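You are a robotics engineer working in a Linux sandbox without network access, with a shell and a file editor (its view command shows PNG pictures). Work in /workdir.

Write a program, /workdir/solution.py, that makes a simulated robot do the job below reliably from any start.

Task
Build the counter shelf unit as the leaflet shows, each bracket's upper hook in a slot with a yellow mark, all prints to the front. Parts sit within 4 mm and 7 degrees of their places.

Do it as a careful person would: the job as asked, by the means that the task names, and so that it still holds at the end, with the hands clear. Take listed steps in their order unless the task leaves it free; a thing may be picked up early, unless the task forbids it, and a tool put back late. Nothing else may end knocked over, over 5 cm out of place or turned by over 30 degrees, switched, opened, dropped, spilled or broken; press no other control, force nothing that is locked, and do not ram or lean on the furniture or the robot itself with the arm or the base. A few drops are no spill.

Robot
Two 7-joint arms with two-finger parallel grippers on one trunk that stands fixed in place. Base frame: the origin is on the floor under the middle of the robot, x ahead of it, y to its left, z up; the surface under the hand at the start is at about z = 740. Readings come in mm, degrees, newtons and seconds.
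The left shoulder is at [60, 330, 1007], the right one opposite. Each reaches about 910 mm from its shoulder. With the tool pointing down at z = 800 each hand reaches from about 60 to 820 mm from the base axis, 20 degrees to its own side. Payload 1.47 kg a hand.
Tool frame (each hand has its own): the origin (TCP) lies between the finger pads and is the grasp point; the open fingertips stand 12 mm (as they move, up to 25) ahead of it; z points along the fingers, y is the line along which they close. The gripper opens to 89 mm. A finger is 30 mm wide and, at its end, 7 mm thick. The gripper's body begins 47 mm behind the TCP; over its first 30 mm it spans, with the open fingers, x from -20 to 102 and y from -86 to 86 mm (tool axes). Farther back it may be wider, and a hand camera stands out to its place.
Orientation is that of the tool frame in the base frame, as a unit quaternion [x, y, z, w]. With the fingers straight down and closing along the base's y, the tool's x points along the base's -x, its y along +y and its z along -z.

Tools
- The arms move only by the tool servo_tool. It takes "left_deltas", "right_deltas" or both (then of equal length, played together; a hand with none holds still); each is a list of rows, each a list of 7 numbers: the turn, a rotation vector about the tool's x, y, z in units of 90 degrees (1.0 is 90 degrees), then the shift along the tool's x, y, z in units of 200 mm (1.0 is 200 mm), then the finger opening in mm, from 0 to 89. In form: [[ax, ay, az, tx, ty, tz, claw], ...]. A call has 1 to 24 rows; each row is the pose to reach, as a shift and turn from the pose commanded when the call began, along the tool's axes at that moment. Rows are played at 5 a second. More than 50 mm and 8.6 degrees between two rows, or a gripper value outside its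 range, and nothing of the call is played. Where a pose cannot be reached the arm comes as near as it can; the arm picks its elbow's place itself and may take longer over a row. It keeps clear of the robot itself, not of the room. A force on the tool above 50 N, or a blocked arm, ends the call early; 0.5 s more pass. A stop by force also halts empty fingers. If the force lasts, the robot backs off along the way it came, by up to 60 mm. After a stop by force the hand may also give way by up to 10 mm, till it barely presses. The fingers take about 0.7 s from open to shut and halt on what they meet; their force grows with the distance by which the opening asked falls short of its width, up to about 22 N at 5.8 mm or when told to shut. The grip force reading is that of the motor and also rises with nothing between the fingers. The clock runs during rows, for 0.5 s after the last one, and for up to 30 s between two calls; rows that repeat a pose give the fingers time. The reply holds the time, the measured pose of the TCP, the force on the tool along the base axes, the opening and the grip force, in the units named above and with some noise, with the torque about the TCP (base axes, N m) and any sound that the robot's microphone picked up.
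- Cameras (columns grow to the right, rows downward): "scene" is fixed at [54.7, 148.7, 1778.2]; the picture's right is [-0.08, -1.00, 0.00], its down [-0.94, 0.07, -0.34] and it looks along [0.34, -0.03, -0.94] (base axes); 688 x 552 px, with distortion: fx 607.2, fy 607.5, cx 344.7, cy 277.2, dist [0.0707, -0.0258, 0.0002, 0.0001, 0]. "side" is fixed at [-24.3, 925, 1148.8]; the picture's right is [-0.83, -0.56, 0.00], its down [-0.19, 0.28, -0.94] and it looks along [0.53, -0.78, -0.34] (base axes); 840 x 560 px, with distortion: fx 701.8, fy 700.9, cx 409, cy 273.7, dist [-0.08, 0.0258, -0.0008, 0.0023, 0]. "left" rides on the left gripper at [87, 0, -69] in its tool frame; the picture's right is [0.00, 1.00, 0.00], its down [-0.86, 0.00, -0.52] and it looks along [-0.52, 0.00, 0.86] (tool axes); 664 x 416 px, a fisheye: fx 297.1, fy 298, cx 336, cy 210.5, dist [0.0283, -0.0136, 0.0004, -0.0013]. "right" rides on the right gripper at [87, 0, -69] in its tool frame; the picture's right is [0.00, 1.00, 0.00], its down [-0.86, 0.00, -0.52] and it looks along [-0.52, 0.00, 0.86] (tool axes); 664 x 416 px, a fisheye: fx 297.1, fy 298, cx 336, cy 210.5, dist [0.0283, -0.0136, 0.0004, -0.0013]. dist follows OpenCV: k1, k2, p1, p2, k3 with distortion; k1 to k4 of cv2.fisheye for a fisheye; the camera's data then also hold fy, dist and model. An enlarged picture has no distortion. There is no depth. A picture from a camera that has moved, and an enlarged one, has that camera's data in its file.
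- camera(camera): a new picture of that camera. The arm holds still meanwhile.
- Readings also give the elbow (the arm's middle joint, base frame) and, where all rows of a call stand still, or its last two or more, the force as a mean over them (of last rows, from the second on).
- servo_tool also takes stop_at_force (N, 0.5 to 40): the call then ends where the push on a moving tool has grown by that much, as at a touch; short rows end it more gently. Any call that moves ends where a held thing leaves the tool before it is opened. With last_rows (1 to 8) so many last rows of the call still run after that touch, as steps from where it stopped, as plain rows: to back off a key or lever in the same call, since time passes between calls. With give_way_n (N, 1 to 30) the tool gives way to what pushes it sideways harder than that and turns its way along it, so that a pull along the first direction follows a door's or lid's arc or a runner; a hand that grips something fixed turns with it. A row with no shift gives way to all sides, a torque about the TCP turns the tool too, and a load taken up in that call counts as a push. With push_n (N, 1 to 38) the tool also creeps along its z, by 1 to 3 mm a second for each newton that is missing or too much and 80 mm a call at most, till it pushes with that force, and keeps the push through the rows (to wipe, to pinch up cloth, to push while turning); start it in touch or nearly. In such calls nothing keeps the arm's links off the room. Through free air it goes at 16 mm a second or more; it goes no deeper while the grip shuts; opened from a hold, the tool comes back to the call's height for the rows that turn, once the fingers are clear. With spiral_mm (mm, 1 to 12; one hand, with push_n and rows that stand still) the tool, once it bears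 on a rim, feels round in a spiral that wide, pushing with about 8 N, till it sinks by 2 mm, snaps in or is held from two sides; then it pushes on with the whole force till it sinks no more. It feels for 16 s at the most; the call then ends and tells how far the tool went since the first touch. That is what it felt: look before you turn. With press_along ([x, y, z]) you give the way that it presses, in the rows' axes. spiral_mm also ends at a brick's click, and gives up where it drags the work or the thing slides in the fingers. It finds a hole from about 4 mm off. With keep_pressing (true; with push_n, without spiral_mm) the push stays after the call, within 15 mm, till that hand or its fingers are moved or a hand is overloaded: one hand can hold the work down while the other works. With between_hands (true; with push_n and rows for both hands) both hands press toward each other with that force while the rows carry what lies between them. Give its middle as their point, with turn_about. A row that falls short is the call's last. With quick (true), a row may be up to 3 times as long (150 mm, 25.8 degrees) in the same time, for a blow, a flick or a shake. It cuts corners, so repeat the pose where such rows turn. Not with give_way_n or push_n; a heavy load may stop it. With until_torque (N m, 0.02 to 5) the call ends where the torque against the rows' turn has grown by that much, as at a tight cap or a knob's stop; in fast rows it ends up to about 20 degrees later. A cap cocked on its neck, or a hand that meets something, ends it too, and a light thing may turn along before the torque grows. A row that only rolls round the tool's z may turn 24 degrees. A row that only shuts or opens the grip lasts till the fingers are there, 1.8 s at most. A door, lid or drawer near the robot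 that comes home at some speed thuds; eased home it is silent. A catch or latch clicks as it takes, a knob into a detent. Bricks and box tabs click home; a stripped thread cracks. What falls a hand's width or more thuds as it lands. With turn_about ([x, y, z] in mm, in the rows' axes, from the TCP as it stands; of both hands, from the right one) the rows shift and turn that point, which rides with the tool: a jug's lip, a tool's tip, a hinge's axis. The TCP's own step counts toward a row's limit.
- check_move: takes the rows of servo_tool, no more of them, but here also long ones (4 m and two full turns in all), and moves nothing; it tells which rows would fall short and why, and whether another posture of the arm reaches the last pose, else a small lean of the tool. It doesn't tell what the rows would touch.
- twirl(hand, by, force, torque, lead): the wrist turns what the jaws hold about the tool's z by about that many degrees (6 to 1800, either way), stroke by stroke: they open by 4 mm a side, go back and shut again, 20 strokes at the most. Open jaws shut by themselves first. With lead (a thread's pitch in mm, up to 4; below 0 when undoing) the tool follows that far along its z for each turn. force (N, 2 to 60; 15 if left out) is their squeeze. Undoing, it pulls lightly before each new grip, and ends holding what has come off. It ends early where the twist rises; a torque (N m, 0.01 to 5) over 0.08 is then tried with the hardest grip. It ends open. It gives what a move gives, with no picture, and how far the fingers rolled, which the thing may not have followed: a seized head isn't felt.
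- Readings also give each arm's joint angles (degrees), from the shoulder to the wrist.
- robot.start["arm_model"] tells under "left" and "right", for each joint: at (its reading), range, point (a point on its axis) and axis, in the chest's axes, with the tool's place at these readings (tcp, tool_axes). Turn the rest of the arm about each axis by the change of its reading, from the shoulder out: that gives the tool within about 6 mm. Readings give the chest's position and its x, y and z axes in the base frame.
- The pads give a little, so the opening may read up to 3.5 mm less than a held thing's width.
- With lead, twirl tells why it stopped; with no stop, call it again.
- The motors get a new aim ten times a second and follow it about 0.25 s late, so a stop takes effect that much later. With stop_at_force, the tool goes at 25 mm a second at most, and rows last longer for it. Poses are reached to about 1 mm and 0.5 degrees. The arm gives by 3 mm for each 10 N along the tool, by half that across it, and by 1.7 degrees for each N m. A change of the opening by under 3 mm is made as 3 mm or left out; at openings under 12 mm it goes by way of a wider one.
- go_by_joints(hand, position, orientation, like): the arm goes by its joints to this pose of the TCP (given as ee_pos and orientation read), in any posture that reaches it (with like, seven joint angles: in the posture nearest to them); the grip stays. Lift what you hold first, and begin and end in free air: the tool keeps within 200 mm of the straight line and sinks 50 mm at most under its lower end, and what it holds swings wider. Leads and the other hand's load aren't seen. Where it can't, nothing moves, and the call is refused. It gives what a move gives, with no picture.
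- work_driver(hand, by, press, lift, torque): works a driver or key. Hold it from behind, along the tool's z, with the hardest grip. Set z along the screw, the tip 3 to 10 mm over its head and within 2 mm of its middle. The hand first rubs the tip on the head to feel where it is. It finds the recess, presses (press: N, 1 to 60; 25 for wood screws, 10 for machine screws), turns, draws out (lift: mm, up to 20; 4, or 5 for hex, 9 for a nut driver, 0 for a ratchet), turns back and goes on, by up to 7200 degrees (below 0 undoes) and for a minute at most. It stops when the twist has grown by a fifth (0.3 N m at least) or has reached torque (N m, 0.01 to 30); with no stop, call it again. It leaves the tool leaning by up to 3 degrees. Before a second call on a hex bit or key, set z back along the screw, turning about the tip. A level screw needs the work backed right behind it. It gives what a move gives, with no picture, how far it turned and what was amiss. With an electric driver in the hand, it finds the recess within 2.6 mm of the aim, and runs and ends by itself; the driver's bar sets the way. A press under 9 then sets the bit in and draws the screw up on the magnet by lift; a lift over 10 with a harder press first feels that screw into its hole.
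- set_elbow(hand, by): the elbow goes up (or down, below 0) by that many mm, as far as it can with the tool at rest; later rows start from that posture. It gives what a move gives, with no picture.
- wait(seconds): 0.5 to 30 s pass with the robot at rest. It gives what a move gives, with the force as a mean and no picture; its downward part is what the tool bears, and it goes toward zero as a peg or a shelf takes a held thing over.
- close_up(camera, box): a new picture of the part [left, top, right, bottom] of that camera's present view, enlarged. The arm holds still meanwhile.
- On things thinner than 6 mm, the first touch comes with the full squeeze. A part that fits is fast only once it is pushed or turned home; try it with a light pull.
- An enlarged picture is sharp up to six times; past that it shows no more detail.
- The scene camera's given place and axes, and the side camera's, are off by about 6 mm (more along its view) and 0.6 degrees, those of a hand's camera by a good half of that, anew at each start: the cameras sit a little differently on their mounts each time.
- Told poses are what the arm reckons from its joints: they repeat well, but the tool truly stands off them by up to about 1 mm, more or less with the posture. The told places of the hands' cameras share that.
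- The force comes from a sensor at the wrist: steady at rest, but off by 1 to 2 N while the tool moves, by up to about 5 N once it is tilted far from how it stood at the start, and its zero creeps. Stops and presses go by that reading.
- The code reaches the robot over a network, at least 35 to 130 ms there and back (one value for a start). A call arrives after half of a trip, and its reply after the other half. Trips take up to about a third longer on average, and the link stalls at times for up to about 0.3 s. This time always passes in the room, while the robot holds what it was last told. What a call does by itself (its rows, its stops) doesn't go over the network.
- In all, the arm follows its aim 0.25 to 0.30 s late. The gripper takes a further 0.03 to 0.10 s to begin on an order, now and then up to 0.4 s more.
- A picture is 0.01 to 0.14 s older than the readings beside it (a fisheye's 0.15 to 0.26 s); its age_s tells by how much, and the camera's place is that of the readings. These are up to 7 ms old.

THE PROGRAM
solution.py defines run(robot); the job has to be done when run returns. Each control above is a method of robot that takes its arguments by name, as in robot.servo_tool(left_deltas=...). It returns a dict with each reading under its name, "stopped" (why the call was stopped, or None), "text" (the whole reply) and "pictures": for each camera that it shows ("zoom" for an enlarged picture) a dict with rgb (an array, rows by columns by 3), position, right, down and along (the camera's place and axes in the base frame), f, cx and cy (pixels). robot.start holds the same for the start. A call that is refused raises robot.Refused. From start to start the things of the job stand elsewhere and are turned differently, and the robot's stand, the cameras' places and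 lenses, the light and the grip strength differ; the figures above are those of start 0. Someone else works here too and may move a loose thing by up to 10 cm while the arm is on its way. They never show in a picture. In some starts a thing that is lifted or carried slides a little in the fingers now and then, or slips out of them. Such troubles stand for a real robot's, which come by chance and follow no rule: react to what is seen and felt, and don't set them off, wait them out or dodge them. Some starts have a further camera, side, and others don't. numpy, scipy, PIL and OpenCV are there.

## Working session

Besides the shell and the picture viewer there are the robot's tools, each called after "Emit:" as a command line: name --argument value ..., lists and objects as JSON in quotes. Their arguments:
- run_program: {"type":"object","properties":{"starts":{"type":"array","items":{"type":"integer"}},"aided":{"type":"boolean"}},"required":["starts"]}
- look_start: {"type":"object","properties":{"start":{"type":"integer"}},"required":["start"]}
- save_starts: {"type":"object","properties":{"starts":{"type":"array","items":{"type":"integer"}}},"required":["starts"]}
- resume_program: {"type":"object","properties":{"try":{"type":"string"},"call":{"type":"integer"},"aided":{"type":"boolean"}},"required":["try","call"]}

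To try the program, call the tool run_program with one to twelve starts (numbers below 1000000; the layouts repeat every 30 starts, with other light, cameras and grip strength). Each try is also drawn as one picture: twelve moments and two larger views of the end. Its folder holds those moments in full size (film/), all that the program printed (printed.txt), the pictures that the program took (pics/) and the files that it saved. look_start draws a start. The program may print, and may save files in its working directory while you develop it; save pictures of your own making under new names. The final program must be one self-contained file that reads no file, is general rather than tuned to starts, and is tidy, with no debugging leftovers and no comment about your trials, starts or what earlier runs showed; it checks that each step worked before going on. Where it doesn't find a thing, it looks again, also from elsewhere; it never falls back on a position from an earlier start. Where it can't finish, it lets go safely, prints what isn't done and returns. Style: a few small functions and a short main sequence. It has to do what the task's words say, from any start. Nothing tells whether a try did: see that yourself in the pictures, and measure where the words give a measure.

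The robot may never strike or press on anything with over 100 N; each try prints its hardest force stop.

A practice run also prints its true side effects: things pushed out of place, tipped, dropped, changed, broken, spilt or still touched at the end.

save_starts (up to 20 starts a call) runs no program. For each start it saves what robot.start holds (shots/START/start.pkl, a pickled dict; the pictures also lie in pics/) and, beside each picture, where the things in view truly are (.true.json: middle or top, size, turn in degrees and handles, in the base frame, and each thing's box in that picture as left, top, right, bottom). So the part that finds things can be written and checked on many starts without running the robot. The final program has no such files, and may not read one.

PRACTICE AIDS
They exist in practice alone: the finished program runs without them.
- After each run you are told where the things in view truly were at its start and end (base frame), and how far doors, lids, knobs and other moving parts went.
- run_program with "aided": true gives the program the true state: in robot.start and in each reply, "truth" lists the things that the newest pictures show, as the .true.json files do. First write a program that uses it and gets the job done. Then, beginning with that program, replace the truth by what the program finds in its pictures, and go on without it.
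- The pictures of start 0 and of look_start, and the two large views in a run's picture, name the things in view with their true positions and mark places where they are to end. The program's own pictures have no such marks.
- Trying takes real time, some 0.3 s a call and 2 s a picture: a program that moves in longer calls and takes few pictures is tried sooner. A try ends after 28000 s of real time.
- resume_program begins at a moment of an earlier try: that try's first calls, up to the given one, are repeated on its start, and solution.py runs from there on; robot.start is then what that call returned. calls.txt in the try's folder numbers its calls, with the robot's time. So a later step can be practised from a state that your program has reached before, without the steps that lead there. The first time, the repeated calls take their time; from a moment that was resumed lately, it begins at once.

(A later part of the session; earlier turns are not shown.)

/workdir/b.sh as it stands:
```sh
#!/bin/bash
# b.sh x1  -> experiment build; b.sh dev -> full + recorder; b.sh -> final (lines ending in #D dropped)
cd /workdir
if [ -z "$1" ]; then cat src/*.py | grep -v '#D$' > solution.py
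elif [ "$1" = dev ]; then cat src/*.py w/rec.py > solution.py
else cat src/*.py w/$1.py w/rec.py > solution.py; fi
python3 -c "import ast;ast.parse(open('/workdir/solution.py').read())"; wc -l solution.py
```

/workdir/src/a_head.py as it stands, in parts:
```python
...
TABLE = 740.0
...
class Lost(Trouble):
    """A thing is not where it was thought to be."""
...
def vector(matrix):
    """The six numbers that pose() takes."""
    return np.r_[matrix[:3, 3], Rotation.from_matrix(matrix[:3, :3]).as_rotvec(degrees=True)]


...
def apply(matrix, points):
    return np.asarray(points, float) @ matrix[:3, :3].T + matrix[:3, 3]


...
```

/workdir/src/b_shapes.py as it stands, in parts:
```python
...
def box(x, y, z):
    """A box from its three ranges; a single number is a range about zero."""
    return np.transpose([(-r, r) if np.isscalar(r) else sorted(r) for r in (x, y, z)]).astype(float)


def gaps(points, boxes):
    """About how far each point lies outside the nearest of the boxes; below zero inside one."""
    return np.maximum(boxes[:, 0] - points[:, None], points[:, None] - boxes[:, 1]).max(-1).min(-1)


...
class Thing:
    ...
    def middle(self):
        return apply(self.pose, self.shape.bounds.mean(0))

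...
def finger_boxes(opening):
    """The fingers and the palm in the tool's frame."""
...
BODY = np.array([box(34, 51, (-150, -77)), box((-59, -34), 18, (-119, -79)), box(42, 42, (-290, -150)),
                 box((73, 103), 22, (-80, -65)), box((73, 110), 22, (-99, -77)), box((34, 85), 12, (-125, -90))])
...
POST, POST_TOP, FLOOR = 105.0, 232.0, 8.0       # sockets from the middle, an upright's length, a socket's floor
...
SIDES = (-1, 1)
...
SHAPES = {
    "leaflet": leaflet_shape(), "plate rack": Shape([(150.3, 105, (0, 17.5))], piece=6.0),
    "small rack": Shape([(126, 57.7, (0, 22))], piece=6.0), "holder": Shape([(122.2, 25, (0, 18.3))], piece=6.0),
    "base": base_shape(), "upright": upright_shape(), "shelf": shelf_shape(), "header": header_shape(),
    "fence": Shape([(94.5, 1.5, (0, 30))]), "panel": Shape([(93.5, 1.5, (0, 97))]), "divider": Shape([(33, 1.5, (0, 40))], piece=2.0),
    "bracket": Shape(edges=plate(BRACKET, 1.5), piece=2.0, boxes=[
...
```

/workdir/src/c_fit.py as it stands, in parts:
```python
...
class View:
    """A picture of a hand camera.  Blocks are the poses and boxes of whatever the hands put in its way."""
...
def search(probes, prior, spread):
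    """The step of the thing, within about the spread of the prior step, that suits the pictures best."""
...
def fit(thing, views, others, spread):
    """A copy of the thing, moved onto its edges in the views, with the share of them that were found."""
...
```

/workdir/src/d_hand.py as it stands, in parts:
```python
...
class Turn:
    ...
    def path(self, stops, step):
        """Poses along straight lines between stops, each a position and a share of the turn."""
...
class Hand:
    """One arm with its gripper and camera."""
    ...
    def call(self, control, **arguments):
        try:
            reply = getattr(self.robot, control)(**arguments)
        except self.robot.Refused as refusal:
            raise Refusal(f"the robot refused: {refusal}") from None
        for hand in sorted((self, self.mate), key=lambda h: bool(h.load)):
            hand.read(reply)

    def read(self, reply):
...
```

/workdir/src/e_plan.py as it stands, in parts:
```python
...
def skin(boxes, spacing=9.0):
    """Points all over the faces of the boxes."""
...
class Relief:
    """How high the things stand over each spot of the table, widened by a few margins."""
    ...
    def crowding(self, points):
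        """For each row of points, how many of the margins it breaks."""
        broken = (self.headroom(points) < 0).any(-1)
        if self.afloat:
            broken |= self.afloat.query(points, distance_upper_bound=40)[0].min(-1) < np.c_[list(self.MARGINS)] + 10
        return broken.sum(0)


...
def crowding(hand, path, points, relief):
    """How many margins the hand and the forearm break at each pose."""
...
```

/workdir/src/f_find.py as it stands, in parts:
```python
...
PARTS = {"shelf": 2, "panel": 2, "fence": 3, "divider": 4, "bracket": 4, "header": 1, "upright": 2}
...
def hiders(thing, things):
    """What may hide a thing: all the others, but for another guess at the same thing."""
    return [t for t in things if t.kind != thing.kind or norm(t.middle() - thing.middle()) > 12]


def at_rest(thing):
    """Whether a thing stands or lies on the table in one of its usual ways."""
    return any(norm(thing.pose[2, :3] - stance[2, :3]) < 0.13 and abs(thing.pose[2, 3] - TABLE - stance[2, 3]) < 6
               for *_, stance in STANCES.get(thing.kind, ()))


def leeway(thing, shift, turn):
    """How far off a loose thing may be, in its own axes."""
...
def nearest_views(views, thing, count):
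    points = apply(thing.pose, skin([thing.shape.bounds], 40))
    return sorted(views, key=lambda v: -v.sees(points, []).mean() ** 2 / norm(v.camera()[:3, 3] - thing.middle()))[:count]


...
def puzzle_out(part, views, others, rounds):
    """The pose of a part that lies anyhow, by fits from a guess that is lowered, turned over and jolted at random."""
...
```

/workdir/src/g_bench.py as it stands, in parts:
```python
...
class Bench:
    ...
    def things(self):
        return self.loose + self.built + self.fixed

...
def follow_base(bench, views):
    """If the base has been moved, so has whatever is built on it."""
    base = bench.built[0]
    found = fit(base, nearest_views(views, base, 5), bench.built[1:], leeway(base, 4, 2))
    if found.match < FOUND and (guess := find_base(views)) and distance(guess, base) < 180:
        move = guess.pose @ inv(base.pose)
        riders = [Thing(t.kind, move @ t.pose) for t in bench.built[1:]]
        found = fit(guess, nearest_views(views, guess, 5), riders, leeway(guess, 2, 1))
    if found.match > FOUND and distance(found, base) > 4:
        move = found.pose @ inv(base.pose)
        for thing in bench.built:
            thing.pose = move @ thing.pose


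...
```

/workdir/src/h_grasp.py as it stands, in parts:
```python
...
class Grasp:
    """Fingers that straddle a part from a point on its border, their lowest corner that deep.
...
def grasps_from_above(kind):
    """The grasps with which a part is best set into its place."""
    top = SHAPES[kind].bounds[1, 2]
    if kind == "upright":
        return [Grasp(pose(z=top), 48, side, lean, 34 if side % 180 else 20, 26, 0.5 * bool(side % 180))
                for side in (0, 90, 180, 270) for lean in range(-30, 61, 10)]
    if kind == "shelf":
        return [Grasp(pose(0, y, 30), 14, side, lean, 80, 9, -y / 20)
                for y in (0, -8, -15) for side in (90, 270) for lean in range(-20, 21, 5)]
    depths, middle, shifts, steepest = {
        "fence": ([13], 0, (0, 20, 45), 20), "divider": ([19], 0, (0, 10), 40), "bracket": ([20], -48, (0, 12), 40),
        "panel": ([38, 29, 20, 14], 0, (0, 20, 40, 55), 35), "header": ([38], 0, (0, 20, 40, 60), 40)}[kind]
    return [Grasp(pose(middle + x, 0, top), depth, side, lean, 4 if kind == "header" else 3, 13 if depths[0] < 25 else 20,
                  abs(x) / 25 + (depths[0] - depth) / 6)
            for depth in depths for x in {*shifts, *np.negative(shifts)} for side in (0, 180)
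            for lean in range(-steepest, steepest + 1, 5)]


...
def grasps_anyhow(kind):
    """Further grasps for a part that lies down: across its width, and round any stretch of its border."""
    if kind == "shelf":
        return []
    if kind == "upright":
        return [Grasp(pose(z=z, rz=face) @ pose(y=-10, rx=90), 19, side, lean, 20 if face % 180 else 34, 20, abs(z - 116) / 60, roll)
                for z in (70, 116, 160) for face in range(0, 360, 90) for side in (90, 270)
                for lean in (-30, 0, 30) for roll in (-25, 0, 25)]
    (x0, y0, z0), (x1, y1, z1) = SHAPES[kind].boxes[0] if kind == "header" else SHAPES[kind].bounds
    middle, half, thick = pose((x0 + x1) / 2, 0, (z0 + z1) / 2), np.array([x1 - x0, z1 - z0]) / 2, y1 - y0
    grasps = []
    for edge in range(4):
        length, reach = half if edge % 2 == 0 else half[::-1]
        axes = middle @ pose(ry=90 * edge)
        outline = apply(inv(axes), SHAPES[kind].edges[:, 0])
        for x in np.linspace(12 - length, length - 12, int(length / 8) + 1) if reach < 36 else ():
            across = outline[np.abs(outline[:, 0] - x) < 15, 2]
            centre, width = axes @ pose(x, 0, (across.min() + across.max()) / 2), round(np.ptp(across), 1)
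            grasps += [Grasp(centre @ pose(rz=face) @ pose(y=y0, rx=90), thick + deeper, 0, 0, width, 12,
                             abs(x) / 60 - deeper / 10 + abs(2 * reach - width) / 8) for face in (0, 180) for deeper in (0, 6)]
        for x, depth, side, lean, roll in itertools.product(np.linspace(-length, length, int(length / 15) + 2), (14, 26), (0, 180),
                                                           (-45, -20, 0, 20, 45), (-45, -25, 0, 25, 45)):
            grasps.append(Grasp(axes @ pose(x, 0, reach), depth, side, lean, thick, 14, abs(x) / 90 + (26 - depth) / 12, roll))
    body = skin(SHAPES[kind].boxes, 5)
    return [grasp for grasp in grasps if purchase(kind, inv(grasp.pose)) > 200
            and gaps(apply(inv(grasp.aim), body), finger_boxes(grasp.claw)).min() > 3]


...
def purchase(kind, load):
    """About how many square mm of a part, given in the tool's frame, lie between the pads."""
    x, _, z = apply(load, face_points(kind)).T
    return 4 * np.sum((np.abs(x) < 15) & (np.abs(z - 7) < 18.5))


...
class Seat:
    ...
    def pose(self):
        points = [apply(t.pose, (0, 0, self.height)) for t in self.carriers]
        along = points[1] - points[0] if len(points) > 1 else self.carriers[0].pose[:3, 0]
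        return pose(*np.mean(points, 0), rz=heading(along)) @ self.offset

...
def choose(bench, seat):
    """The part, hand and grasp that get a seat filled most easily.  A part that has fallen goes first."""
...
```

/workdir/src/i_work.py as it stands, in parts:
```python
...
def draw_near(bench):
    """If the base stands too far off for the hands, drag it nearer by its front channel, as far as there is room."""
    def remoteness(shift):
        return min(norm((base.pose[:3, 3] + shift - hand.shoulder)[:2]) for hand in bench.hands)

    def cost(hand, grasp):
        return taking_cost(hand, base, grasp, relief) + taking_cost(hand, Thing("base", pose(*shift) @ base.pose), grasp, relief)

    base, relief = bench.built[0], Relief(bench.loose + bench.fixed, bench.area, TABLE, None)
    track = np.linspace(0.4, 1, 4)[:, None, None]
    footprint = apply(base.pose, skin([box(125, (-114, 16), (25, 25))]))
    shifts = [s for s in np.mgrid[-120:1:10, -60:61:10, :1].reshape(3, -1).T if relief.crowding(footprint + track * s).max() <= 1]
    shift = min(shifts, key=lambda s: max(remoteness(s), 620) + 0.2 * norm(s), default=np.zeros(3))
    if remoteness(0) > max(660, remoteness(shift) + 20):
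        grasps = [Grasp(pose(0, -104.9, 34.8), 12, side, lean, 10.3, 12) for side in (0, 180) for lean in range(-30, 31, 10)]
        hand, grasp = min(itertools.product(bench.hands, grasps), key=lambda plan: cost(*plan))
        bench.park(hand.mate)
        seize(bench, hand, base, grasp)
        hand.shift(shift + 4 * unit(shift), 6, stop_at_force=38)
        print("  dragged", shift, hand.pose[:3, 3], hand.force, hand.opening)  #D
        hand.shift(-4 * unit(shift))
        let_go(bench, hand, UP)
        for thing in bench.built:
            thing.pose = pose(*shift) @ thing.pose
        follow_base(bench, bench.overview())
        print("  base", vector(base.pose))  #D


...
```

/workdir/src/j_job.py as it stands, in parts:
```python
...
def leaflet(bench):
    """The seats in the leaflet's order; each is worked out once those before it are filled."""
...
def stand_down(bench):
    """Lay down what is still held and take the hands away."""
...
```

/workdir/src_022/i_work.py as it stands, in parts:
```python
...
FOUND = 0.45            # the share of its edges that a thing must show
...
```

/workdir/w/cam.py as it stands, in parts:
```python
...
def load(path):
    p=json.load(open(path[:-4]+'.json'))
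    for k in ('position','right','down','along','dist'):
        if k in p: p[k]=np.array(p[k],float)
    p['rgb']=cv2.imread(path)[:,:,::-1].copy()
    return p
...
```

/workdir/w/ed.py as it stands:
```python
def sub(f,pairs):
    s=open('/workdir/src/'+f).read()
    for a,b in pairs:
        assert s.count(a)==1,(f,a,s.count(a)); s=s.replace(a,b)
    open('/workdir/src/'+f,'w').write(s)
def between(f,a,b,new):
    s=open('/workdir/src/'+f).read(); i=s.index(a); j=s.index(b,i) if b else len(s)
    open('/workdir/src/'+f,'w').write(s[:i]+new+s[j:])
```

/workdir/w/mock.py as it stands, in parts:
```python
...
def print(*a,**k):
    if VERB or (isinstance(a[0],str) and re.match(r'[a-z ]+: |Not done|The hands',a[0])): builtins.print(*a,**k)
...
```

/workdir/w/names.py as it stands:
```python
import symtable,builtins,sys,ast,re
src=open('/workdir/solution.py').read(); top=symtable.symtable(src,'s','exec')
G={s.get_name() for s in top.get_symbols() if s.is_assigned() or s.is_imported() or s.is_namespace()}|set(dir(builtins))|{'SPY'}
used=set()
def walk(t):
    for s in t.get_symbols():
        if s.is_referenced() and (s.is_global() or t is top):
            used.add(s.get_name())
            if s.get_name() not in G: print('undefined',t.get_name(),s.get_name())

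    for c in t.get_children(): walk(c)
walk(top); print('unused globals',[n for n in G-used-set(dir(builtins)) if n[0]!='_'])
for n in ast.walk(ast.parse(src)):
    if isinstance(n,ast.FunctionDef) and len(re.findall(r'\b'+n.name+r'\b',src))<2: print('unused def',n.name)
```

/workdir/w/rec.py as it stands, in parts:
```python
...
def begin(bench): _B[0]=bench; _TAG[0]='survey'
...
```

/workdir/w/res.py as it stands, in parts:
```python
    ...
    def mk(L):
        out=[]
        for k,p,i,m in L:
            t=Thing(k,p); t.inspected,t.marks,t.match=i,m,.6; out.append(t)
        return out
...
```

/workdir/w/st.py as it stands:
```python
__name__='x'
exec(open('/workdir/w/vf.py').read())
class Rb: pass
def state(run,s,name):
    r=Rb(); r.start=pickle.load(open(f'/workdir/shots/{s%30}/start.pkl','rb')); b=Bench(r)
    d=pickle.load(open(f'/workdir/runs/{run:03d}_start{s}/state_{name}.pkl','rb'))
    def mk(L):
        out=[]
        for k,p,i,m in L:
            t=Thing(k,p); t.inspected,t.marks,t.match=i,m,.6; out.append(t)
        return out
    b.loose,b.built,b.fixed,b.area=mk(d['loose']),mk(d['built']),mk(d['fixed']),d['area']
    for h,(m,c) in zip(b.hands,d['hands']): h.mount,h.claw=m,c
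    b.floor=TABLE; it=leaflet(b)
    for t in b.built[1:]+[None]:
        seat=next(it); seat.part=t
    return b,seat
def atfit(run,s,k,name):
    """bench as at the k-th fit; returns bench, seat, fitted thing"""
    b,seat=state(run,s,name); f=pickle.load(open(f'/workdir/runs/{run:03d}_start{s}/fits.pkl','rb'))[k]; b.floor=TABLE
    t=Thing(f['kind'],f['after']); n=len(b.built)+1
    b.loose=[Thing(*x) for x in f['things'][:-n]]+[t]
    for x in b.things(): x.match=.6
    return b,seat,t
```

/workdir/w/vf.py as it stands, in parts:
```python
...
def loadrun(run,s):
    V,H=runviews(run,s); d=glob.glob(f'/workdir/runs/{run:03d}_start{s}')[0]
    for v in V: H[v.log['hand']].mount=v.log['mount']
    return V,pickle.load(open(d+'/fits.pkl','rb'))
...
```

```bash
cd /workdir && cat > /tmp/e3.py <<'EOF'
exec(open('/workdir/w/ed.py').read())
sub('h_grasp.py', [
("""        "panel": ([38, 29, 20, 14], 0, (0, 20, 40, 55), 35), "header": ([38], 0, (0, 20, 40, 60), 40)}[kind]
    return [Grasp(pose(middle + x, 0, top), depth, side, lean, 4 if kind == "header" else 3, 13 if depths[0] < 25 else 20,
                  abs(x) / 25 + (depths[0] - depth) / 6)
            for depth in depths for x in {*shifts, *np.negative(shifts)} for side in (0, 180)
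            for lean in range(-steepest, steepest + 1, 5)]
""","""        "panel": ([38, 29, 20, 14], 0, (0, 20, 40, 55, 66), 45), "header": ([38], 0, (0, 20, 40, 60), 40)}[kind]
    return sound(kind, [Grasp(pose(middle + x, 0, top), depth, side, lean, 4 if kind == "header" else 3, 13 if depths[0] < 25 else 20,
                              abs(x) / 25 + (depths[0] - depth) / 6)
                        for depth in depths for x in {*shifts, *np.negative(shifts)} for side in (0, 180)
                        for lean in range(-steepest, steepest + 1, 5)])
"""),
("""    body = skin(SHAPES[kind].boxes, 5)
    return [grasp for grasp in grasps if purchase(kind, inv(grasp.pose)) > 200
            and gaps(apply(inv(grasp.aim), body), finger_boxes(grasp.claw)).min() > 3]
""","""    return sound(kind, grasps)


def sound(kind, grasps):
    \"\"\"Those grasps in which the pads get a good hold and the rest of the hand stays clear of the part.\"\"\"
    body = skin(SHAPES[kind].boxes, 5)
    return [grasp for grasp in grasps if purchase(kind, inv(grasp.pose)) > 200
            and gaps(apply(inv(grasp.aim), body), np.vstack([BODY, finger_boxes(grasp.claw)])).min() > 3]
"""),
])
sub('i_work.py', [
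("""        return min(norm((base.pose[:3, 3] + shift - hand.shoulder)[:2]) for hand in bench.hands)
""","""        return min(norm((apply(base.pose, (side * POST, 0, 0)) + shift - hand.shoulder)[:2]) for hand in bench.hands for side in SIDES)
"""),
("""    track = np.linspace(0.4, 1, 4)[:, None, None]
    footprint = apply(base.pose, skin([box(125, (-114, 16), (25, 25))]))
    shifts = [s for s in np.mgrid[-120:1:10, -60:61:10, :1].reshape(3, -1).T if relief.crowding(footprint + track * s).max() <= 1]
    shift = min(shifts, key=lambda s: max(remoteness(s), 620) + 0.2 * norm(s), default=np.zeros(3))
    if remoteness(0) > max(660, remoteness(shift) + 20):
""","""    track = np.linspace(0.4, 1, 4)[:, None, None]
    footprint = apply(base.pose, skin([box(129, (-118, 20), (12, 12))], 3))
    shifts = [s for s in np.mgrid[-120:1:5, -60:61:5, :1].reshape(3, -1).T if relief.crowding(footprint + track * s).max() <= 2]
    shift = min(shifts, key=lambda s: max(remoteness(s), 600) + 0.2 * norm(s), default=np.zeros(3))
    if remoteness(0) > max(640, remoteness(shift) + 12):
"""),
])
sub('g_bench.py', [
("""    base = bench.built[0]
    found = fit(base, nearest_views(views, base, 5), bench.built[1:], leeway(base, 4, 2))
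""","""    base, posts = bench.built[0], bench.built[1:3]
    if bench.built[3:] and all(fit(post, nearest_views(views, post, 5), hiders(post, bench.built), leeway(post, 1, 1)).match > FOUND
                               for post in posts):
        return
    found = fit(base, nearest_views(views, base, 5), bench.built[1:], leeway(base, 4, 2))
"""),
])
EOF
python3 /tmp/e3.py; cat w/res.py; cat > /tmp/t7.py <<'EOF'
exec(open('/workdir/w/st.py').read())
import time
b,seat=state(33,178,'left_upright')
base, relief = b.built[0], Relief(b.loose + b.fixed, b.area, TABLE, None)
def remoteness(shift):
    return min(norm((apply(base.pose, (side * POST, 0, 0)) + shift - hand.shoulder)[:2]) for hand in b.hands for side in SIDES)
t0=time.time()
track = np.linspace(0.4, 1, 4)[:, None, None]
footprint = apply(base.pose, skin([box(129, (-118, 20), (12, 12))], 3))
shifts = [s for s in np.mgrid[-120:1:5, -60:61:5, :1].reshape(3, -1).T if relief.crowding(footprint + track * s).max() <= 2]
shift = min(shifts, key=lambda s: max(remoteness(s), 600) + 0.2 * norm(s), default=np.zeros(3))
print(len(footprint),len(shifts),shift,remoteness(0),remoteness(shift),time.time()-t0, vector(base.pose))
b,seat,t=atfit(33,150,226,'header'); b.loose=[x for x in b.loose if x.kind!='header']+[t]; t.inspected=True
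choose(b,seat)
V,F=loadrun(33,177); k=[k for k,f in enumerate(F) if 276 in f['views']][-1]
b,seat,t=atfit(33,177,k,'upper_fence'); b.loose=[x for x in b.loose if x.kind!='fence']+[t]; t.inspected=True
t.pose=puzzle_out(t,[V[i] for i in F[k]['views']],hiders(t,b.things()),12).pose
choose(b,seat)
EOF
OMP_NUM_THREADS=1 python3 /tmp/t7.py
```

```text
"""res.py RUN START seat_name [xN] : dev build that resumes at the mark of that seat"""
import sys,pickle,glob,base64,zlib,numpy as np,subprocess
run,s,name=int(sys.argv[1]),int(sys.argv[2]),sys.argv[3]; D=f'/workdir/runs/{run:03d}_start{s}'
d=pickle.load(open(f'{D}/state_{name}.pkl','rb'))
if 'start' not in d:
    st=pickle.load(open(f'/workdir/shots/{s%30}/start.pkl','rb')); V=pickle.load(open(D+'/views.pkl','rb'))
    d['start']=dict(arm_model=st['arm_model'],pictures={h:next(v['pic'] for v in V if v['hand']==h) for h in('left','right')})
def plain(x):
    if isinstance(x,np.ndarray): return ('A',x.tolist())
    if isinstance(x,np.generic): return x.item()
    if isinstance(x,dict): return {k:plain(v) for k,v in x.items()}
    if isinstance(x,(list,tuple)): return [plain(v) for v in x]
    return x
src=''.join(open(f).read() for f in sorted(glob.glob('/workdir/src/*.py')))
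src+=f'''
_STATE={plain(d)!r}
def _un(x):
    if isinstance(x,tuple): return np.array(x[1])
    if isinstance(x,dict): return {{k:_un(v) for k,v in x.items()}}
    if isinstance(x,list): return [_un(v) for v in x]
    return x
def restore(robot):
    d=_un(_STATE); st=dict(robot.start); st.update(d['start']); robot.n=d['call']
    for p in st['pictures'].values(): p['rgb']=np.zeros((416,664,3),np.uint8)
    st['stopped']=None; robot.start=st; b=Bench(robot)
    def mk(L):
        out=[]
        for k,p,i,m in L:
            t=Thing(k,p); t.inspected,t.marks,t.match=i,m,.6; out.append(t)
        return out
    b.loose,b.built,b.fixed,b.area=mk(d['loose']),mk(d['built']),mk(d['fixed']),d['area']
    for h,(m,c) in zip(b.hands,d['hands']): h.mount,h.claw=m,c
    b.floor=TABLE; begin(b); it=leaflet(b)
    for t in b.built[1:]+[None]:
        seat=next(it); seat.part=t
    return b,seat,it
UNTIL={sys.argv[5].replace('_',' ') if len(sys.argv)>5 else None!r}
def run(robot):
    bench,seat,rest=restore(robot)
    for seat in itertools.chain([seat],rest):
        if seat.name==UNTIL: break
        mark(bench,seat); fill(bench,seat)
    else:
        for hand in bench.hands: bench.park(hand)
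'''
if len(sys.argv)>4 and sys.argv[4]!='-': src+=open(f'/workdir/w/{sys.argv[4]}.py').read()
open('/workdir/solution.py','w').write(src+open('/workdir/w/rec.py').read()); compile(open('/workdir/solution.py').read(),'s','exec')
print('resume',D.split('/')[-1],'call',d['call'])
8448 95 [-50  25   0] 693.7167712721952 640.7242613033172 1.2283670902252197 [757.91 120.24 740.51  -0.     0.01 -83.22]
 plan left 34.3 [ 21.6  -12.54  44.5  -90.    -0.    -0.  ] 67 0.0
 plan right 5.4 [-37.5  -22.52  15.    -0.   127.28 127.28] 42 0.0
```

```bash
cd /workdir && head -3 runs/033_start150/calls.txt | cut -c1-300; for f in runs/03[13]_start*/log.txt runs/027_start*/log.txt; do grep -H -B3 "slipped from" $f | grep "stop:\|slipped\|gripped" | cut -c1-130; done; sed -n '732,740p' runs/033_start150/calls.txt | cut -c1-250
```

```text
1 1.0 s servo_tool
2 1.9 s servo_tool
3 7.4 s servo_tool
runs/031_start100/log.txt-  gripped 2.9 [-0.1  0.9 -0.2] [ 0.22  0.   -0.37 -0.   -0.09 -0.  ]
runs/031_start100/log.txt-   [460] stop: stopped in row 10 (right hand): the held thing left the tool; the commanded pose
runs/031_start100/log.txt:lower left bracket: the bracket slipped from the fingers
runs/031_start143/log.txt-  gripped 2.8 [0.5 0.2 0.6] [-0.41  0.   -0.05 -0.    0.05 -0.  ]
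runs/031_start143/log.txt-   [276] stop: stopped in row 5 (left hand): the held thing left the tool; the commanded pose i
runs/031_start143/log.txt:bottom fence: the fence slipped from the fingers
runs/031_start143/log.txt-  gripped 2.8 [ 1.   0.7 -0.6] [ 0.29 -0.    0.46 -0.   -0.05  0.  ]
runs/031_start143/log.txt-   [1173] stop: stopped in row 6 (right hand): the held thing left the tool; the commanded pose 
runs/031_start143/log.txt:upper right bracket: the bracket slipped from the fingers
runs/031_start98/log.txt-  gripped 2.7 [ 2.1  1.7 -0.5] [ 0.25  0.    0.65 -0.    0.02 -0.  ]
runs/031_start98/log.txt-   [869] stop: stopped in row 4 (right hand): the held thing left the tool; the commanded pose 
runs/031_start98/log.txt:lower left bracket: the bracket slipped from the fingers
runs/033_start150/log.txt-  gripped 80.0 [-0.9 -0.2  4.1] [ 0.1  -0.    0.67 -0.    0.15 -0.  ]
runs/033_start150/log.txt-   [738] stop: stopped in row 1 (left hand): the held thing left the tool; the commanded pose i
runs/033_start150/log.txt:lower shelf: the shelf slipped from the fingers
runs/033_start150/log.txt-  gripped 2.7 [0.3 0.1 0.3] [ 0.12 -0.   -0.11  0.    0.18  0.  ]
runs/033_start150/log.txt-   [1150] stop: stopped in row 11 (left hand): the held thing left the tool; the commanded pose 
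runs/033_start150/log.txt:upper right bracket: the bracket slipped from the fingers
runs/033_start168/log.txt-  gripped 2.7 [-1.2  0.2  0.8] [-0.22 -0.   -0.15  0.    0.05  0.  ]
runs/033_start168/log.txt-   [907] stop: stopped in row 7 (left hand): the held thing left the tool; the commanded pose i
runs/033_start168/log.txt:upper left bracket: the bracket slipped from the fingers
runs/033_start168/log.txt-  gripped 79.9 [-1.4 -0.2  3.1] [ 0.56  0.    0.35 -0.   -0.36 -0.  ]
runs/033_start168/log.txt-   [1102] stop: stopped in row 4 (left hand): the held thing left the tool; the commanded pose i
runs/033_start168/log.txt:upper shelf: the shelf slipped from the fingers
runs/033_start172/log.txt-  gripped 2.7 [-0.1 -0.2  0.6] [-0.44 -0.    0.37  0.   -0.3  -0.  ]
runs/033_start172/log.txt-   [529] stop: stopped in row 11 (left hand): the held thing left the tool; the commanded pose 
runs/033_start172/log.txt:lower right bracket: the bracket slipped from the fingers
runs/033_start172/log.txt-  gripped 2.7 [-0.6 -0.5  0.4] [-0.37 -0.    0.45  0.    0.43  0.  ]
runs/033_start172/log.txt-   [1020] stop: stopped in row 9 (left hand): the held thing left the tool; the commanded pose i
runs/033_start172/log.txt:upper right bracket: the bracket slipped from the fingers
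runs/033_start173/log.txt-  gripped 80.1 [-0.8 -0.4  2.8] [-0.08 -0.    0.43 -0.   -0.29 -0.  ]
runs/033_start173/log.txt-   [1087] stop: stopped in row 10 (left hand): the held thing left the tool; the commanded pose 
runs/033_start173/log.txt:upper shelf: the shelf slipped from the fingers
runs/033_start175/log.txt-  gripped 2.9 [-0.6 -0.1  1.1] [ 0.07  0.   -0.02  0.    0.1  -0.  ]
runs/033_start175/log.txt-   [440] stop: stopped in row 13 (left hand): the held thing left the tool; the commanded pose 
runs/033_start175/log.txt:lower left bracket: the bracket slipped from the fingers
runs/033_start175/log.txt-  gripped 2.9 [-0.8 -0.5  1.2] [-0.15  0.   -0.2  -0.   -0.   -0.  ]
runs/033_start175/log.txt-   [980] stop: stopped in row 11 (left hand): the held thing left the tool; the commanded pose 
runs/033_start175/log.txt:upper left bracket: the bracket slipped from the fingers
runs/033_start177/log.txt-  gripped 2.9 [-0.3 -0.1 -0.5] [-0.22 -0.   -0.13 -0.    0.46  0.  ]
runs/033_start177/log.txt-   [229] stop: stopped in row 4 (left hand): the held thing left the tool; the commanded pose i
runs/033_start177/log.txt:bottom fence: the fence slipped from the fingers
runs/033_start177/log.txt-  gripped 2.9 [-0.4 -0.2  0.1] [ 0.12 -0.    0.17 -0.   -0.14 -0.  ]
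runs/033_start177/log.txt-   [1141] stop: stopped in row 9 (right hand): the held thing left the tool; the commanded pose 
runs/033_start177/log.txt:upper right bracket: the bracket slipped from the fingers
runs/027_start100/log.txt-   [379] stop: stopped in row 6 (right hand): the force on the tool changed by as much as was a
runs/027_start100/log.txt-   [382] stop: stopped in row 7 (right hand): the force on the tool changed by as much as was a
runs/027_start100/log.txt:lower panel: the panel slipped from the fingers
runs/027_start104/log.txt-  gripped 2.9 [0.  0.2 0.2] [ 0.22  0.    0.39  0.    0.36 -0.  ]
runs/027_start104/log.txt-   [1159] stop: stopped in row 13 (left hand): the held thing left the tool; the commanded pose 
runs/027_start104/log.txt:upper left divider: the divider slipped from the fingers
runs/027_start107/log.txt-  gripped 20.0 [-0.1  0.7  0.5] [-0.01  0.   -0.04  0.    0.25  0.  ]
runs/027_start107/log.txt-   [234] stop: stopped in row 5 (right hand): the held thing left the tool; the commanded pose 
runs/027_start107/log.txt:right upright: the upright slipped from the fingers
runs/027_start98/log.txt-  gripped 2.7 [0.  0.  0.6] [ 0.26 -0.    0.17 -0.   -0.23  0.  ]
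runs/027_start98/log.txt-   [289] stop: stopped in row 3 (left hand): the held thing left the tool; the commanded pose i
runs/027_start98/log.txt:lower panel: the panel slipped from the fingers
732 1104.1 s wait
733 1104.2 s close_up
734 1106.2 s servo_tool
735 1107.3 s servo_tool
736 1109.0 s servo_tool
737 1112.2 s servo_tool
738 1113.0 s servo_tool
739 1114.5 s servo_tool
740 1115.3 s servo_tool
```

```bash
cd /workdir && python3 - <<'EOF'
import re,glob
for f in sorted(glob.glob('runs/03[13]_start*/log.txt')):
    L=open(f).read().split('\n'); C={int(l.split()[0]):l.split() for l in open(f.replace('log','calls'))}
    for i,l in enumerate(L):
        if 'slipped from' in l:
            m=re.search(r'\[(\d+)\].*row (\d+)',L[i-1]); n=int(m[1]); k=n
            while C[k][3]!='close_up': k-=1
            print(f[5:17],l.split(':')[0].ljust(22),'row',m[2],[round(float(C[j][1])-float(C[j-1][1]),1) for j in range(k+1,n+1)])
EOF
```

```text
031_start100 lower left bracket     row 10 [2.9]
031_start143 bottom fence           row 5 [1.9, 1.0, 1.3, 3.3, 1.9]
031_start143 upper right bracket    row 6 [2.3, 1.3, 1.5, 3.2, 1.9]
031_start98/ lower left bracket     row 4 [2.2, 1.0, 1.2, 3.2, 1.6]
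033_start150 lower shelf            row 1 [2.0, 1.1, 1.7, 3.2, 0.8]
033_start150 upper right bracket    row 11 [2.2, 0.9, 1.2, 2.4]
033_start168 upper left bracket     row 7 [2.3, 1.0, 1.2, 1.8]
033_start168 upper shelf            row 4 [2.1, 1.1, 1.7, 3.3, 1.8]
033_start172 lower right bracket    row 11 [2.3, 1.1, 1.3, 2.6]
033_start172 upper right bracket    row 9 [2.4, 1.1, 1.2, 2.4]
033_start173 upper shelf            row 10 [2.1, 1.3, 1.9, 2.4]
033_start175 lower left bracket     row 13 [2.2, 1.0, 1.2, 3.3, 3.5]
033_start175 upper left bracket     row 11 [2.2, 1.3, 1.2, 2.4]
033_start177 bottom fence           row 4 [1.8, 1.3, 1.2, 3.2, 1.8]
033_start177 upper right bracket    row 9 [2.2, 1.0, 1.5, 2.0]
```

```bash
cd /workdir && cat > w/x10.py <<'EOF'

# ---- practice harness: let parts fall early in the carry, to exercise the recovery
_DROP={'plan':None,'rng':None,'odds':{'upright':.3,'fence':.45,'panel':.35,'divider':.3,'bracket':.2,'shelf':.25,'header':.6}}
_play0=Hand.play
def _play(self,path,claw=None,**o):
    p=_DROP['plan']
    if p and self.load and claw is None and len(path)>1:
        lift='stop_at_force' in o
        if lift and p[0]=='carry': return _play0(self,path,claw,**o)
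        _DROP['plan']=None; k=min(p[1],len(path)-1,21)
        steps=[vector(inv(self.pose)@q) for q in path[:k+2]]
        rows=[[*(s[3:]/90),*(s[:3]/200),0 if i<k else min(89,self.grasp.width+9)] for i,s in enumerate(steps)]
        kind,self.load=self.load.kind,None; self.claw=rows[-1][-1]
        self.call('servo_tool',**{self.name+'_deltas':rows},**o); self.call('wait',seconds=1.0)
        print('  DROP',kind,p,self.pose[:3,3].round())
        raise Lost(f'the {kind} was made to fall')
    return _play0(self,path,claw,**o)
Hand.play=_play
_fill0=fill
def fill(bench,seat):
    if _DROP['rng'] is None:
        b=bench.built[0].middle(); _DROP['rng']=np.random.default_rng(int(abs(bench.hands[0].mount[0])*1e6))
        if any(norm(b[:2]-q)<6 for q in QUIET): _DROP['odds']=dict.fromkeys(_DROP['odds'],0)
    r=_DROP['rng']; _DROP['plan']=None
    if r.random()<_DROP['odds'][seat.kind]: _DROP['plan']=('lift',int(r.integers(7,13))) if r.random()<.3 else ('carry',int(r.integers(1,11)))
    try: _fill0(bench,seat)
    except Trouble as t:
        if seat.kind not in('fence','divider'): raise
        print('SKIPPED: ',seat.name); _DROP['plan']=None; PARTS[seat.kind]-=1; stand_down(bench)
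        for x in [x for x in bench.loose if x.kind==seat.kind and not at_rest(x)]: bench.loose.remove(x); bench.fixed.append(x)
QUIET=[(544,154),(589,150),(710,114)]
EOF
python3 - <<'EOF'
s=open('/workdir/w/res.py').read()
s=s.replace("    b.floor=TABLE; begin(b); it=leaflet(b)\n","""    b.floor=TABLE; begin(b); it=leaflet(b)
    import pickle,glob
    L=pickle.load(open({D!r}+'/views.pkl','rb'))[:10]; files=[f for f in sorted(glob.glob({D!r}+'/pics/*.png'),key=lambda f:int(f.split('/')[-1].split('_')[0])) if '/000_' not in f]
    d0=pickle.load(open({D!r}+'/state_left_upright.pkl','rb'))
    b.outset=[View(dict(l['pic'],rgb=cv2.imread(f)[:,:,::-1].copy()),b.hands[l['hand']=='right'],l['tool'],l['blocks']) for l,f in zip(L,files)],mk(d0['loose']+d0['built']+d0['fixed'])
""")
open('/workdir/w/res.py','w').write(s)
EOF
python3 w/names.py; ./b.sh x10; (OMP_NUM_THREADS=1 python3 w/mock.py 0,25 2>&1 | tail -12 &  OMP_NUM_THREADS=1 python3 w/mock.py 6,23 2>&1 | tail -12; wait)
```

```text
unused globals []
unused def __getattr__
1967 solution.py
header: no free path
6 -93  uL uL uR uR> fL fL pL pL bL bL bR bR sL sL fL fL dL dL bL bL bR bR sL sL fL fL dL dL hL hL calls 1026 rows 3795 strain 1.02 145s
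23 -76  uR uR> uR uR fL fL pL pL bR bR bR bR sR sR fL fL dL dL bL bL bR bR sL sL fL fL dL dR calls 958 rows 3539 strain 1.02 121s
0 8  uR uR uL uL fL fL pL pL bR bR bL bL sL sL fL fL dL dL bR bR bL bL sL sL fL fL dL dL calls 935 rows 3697 strain 1.01 137s
25 -179  uL uL uR uR fL fL pL pL bL bL bL bL sL sL fL fL dL dL bL bL bL bL sL sL fL fL dL dL hL hL> calls 1022 rows 3889 strain 0.98 141s
```

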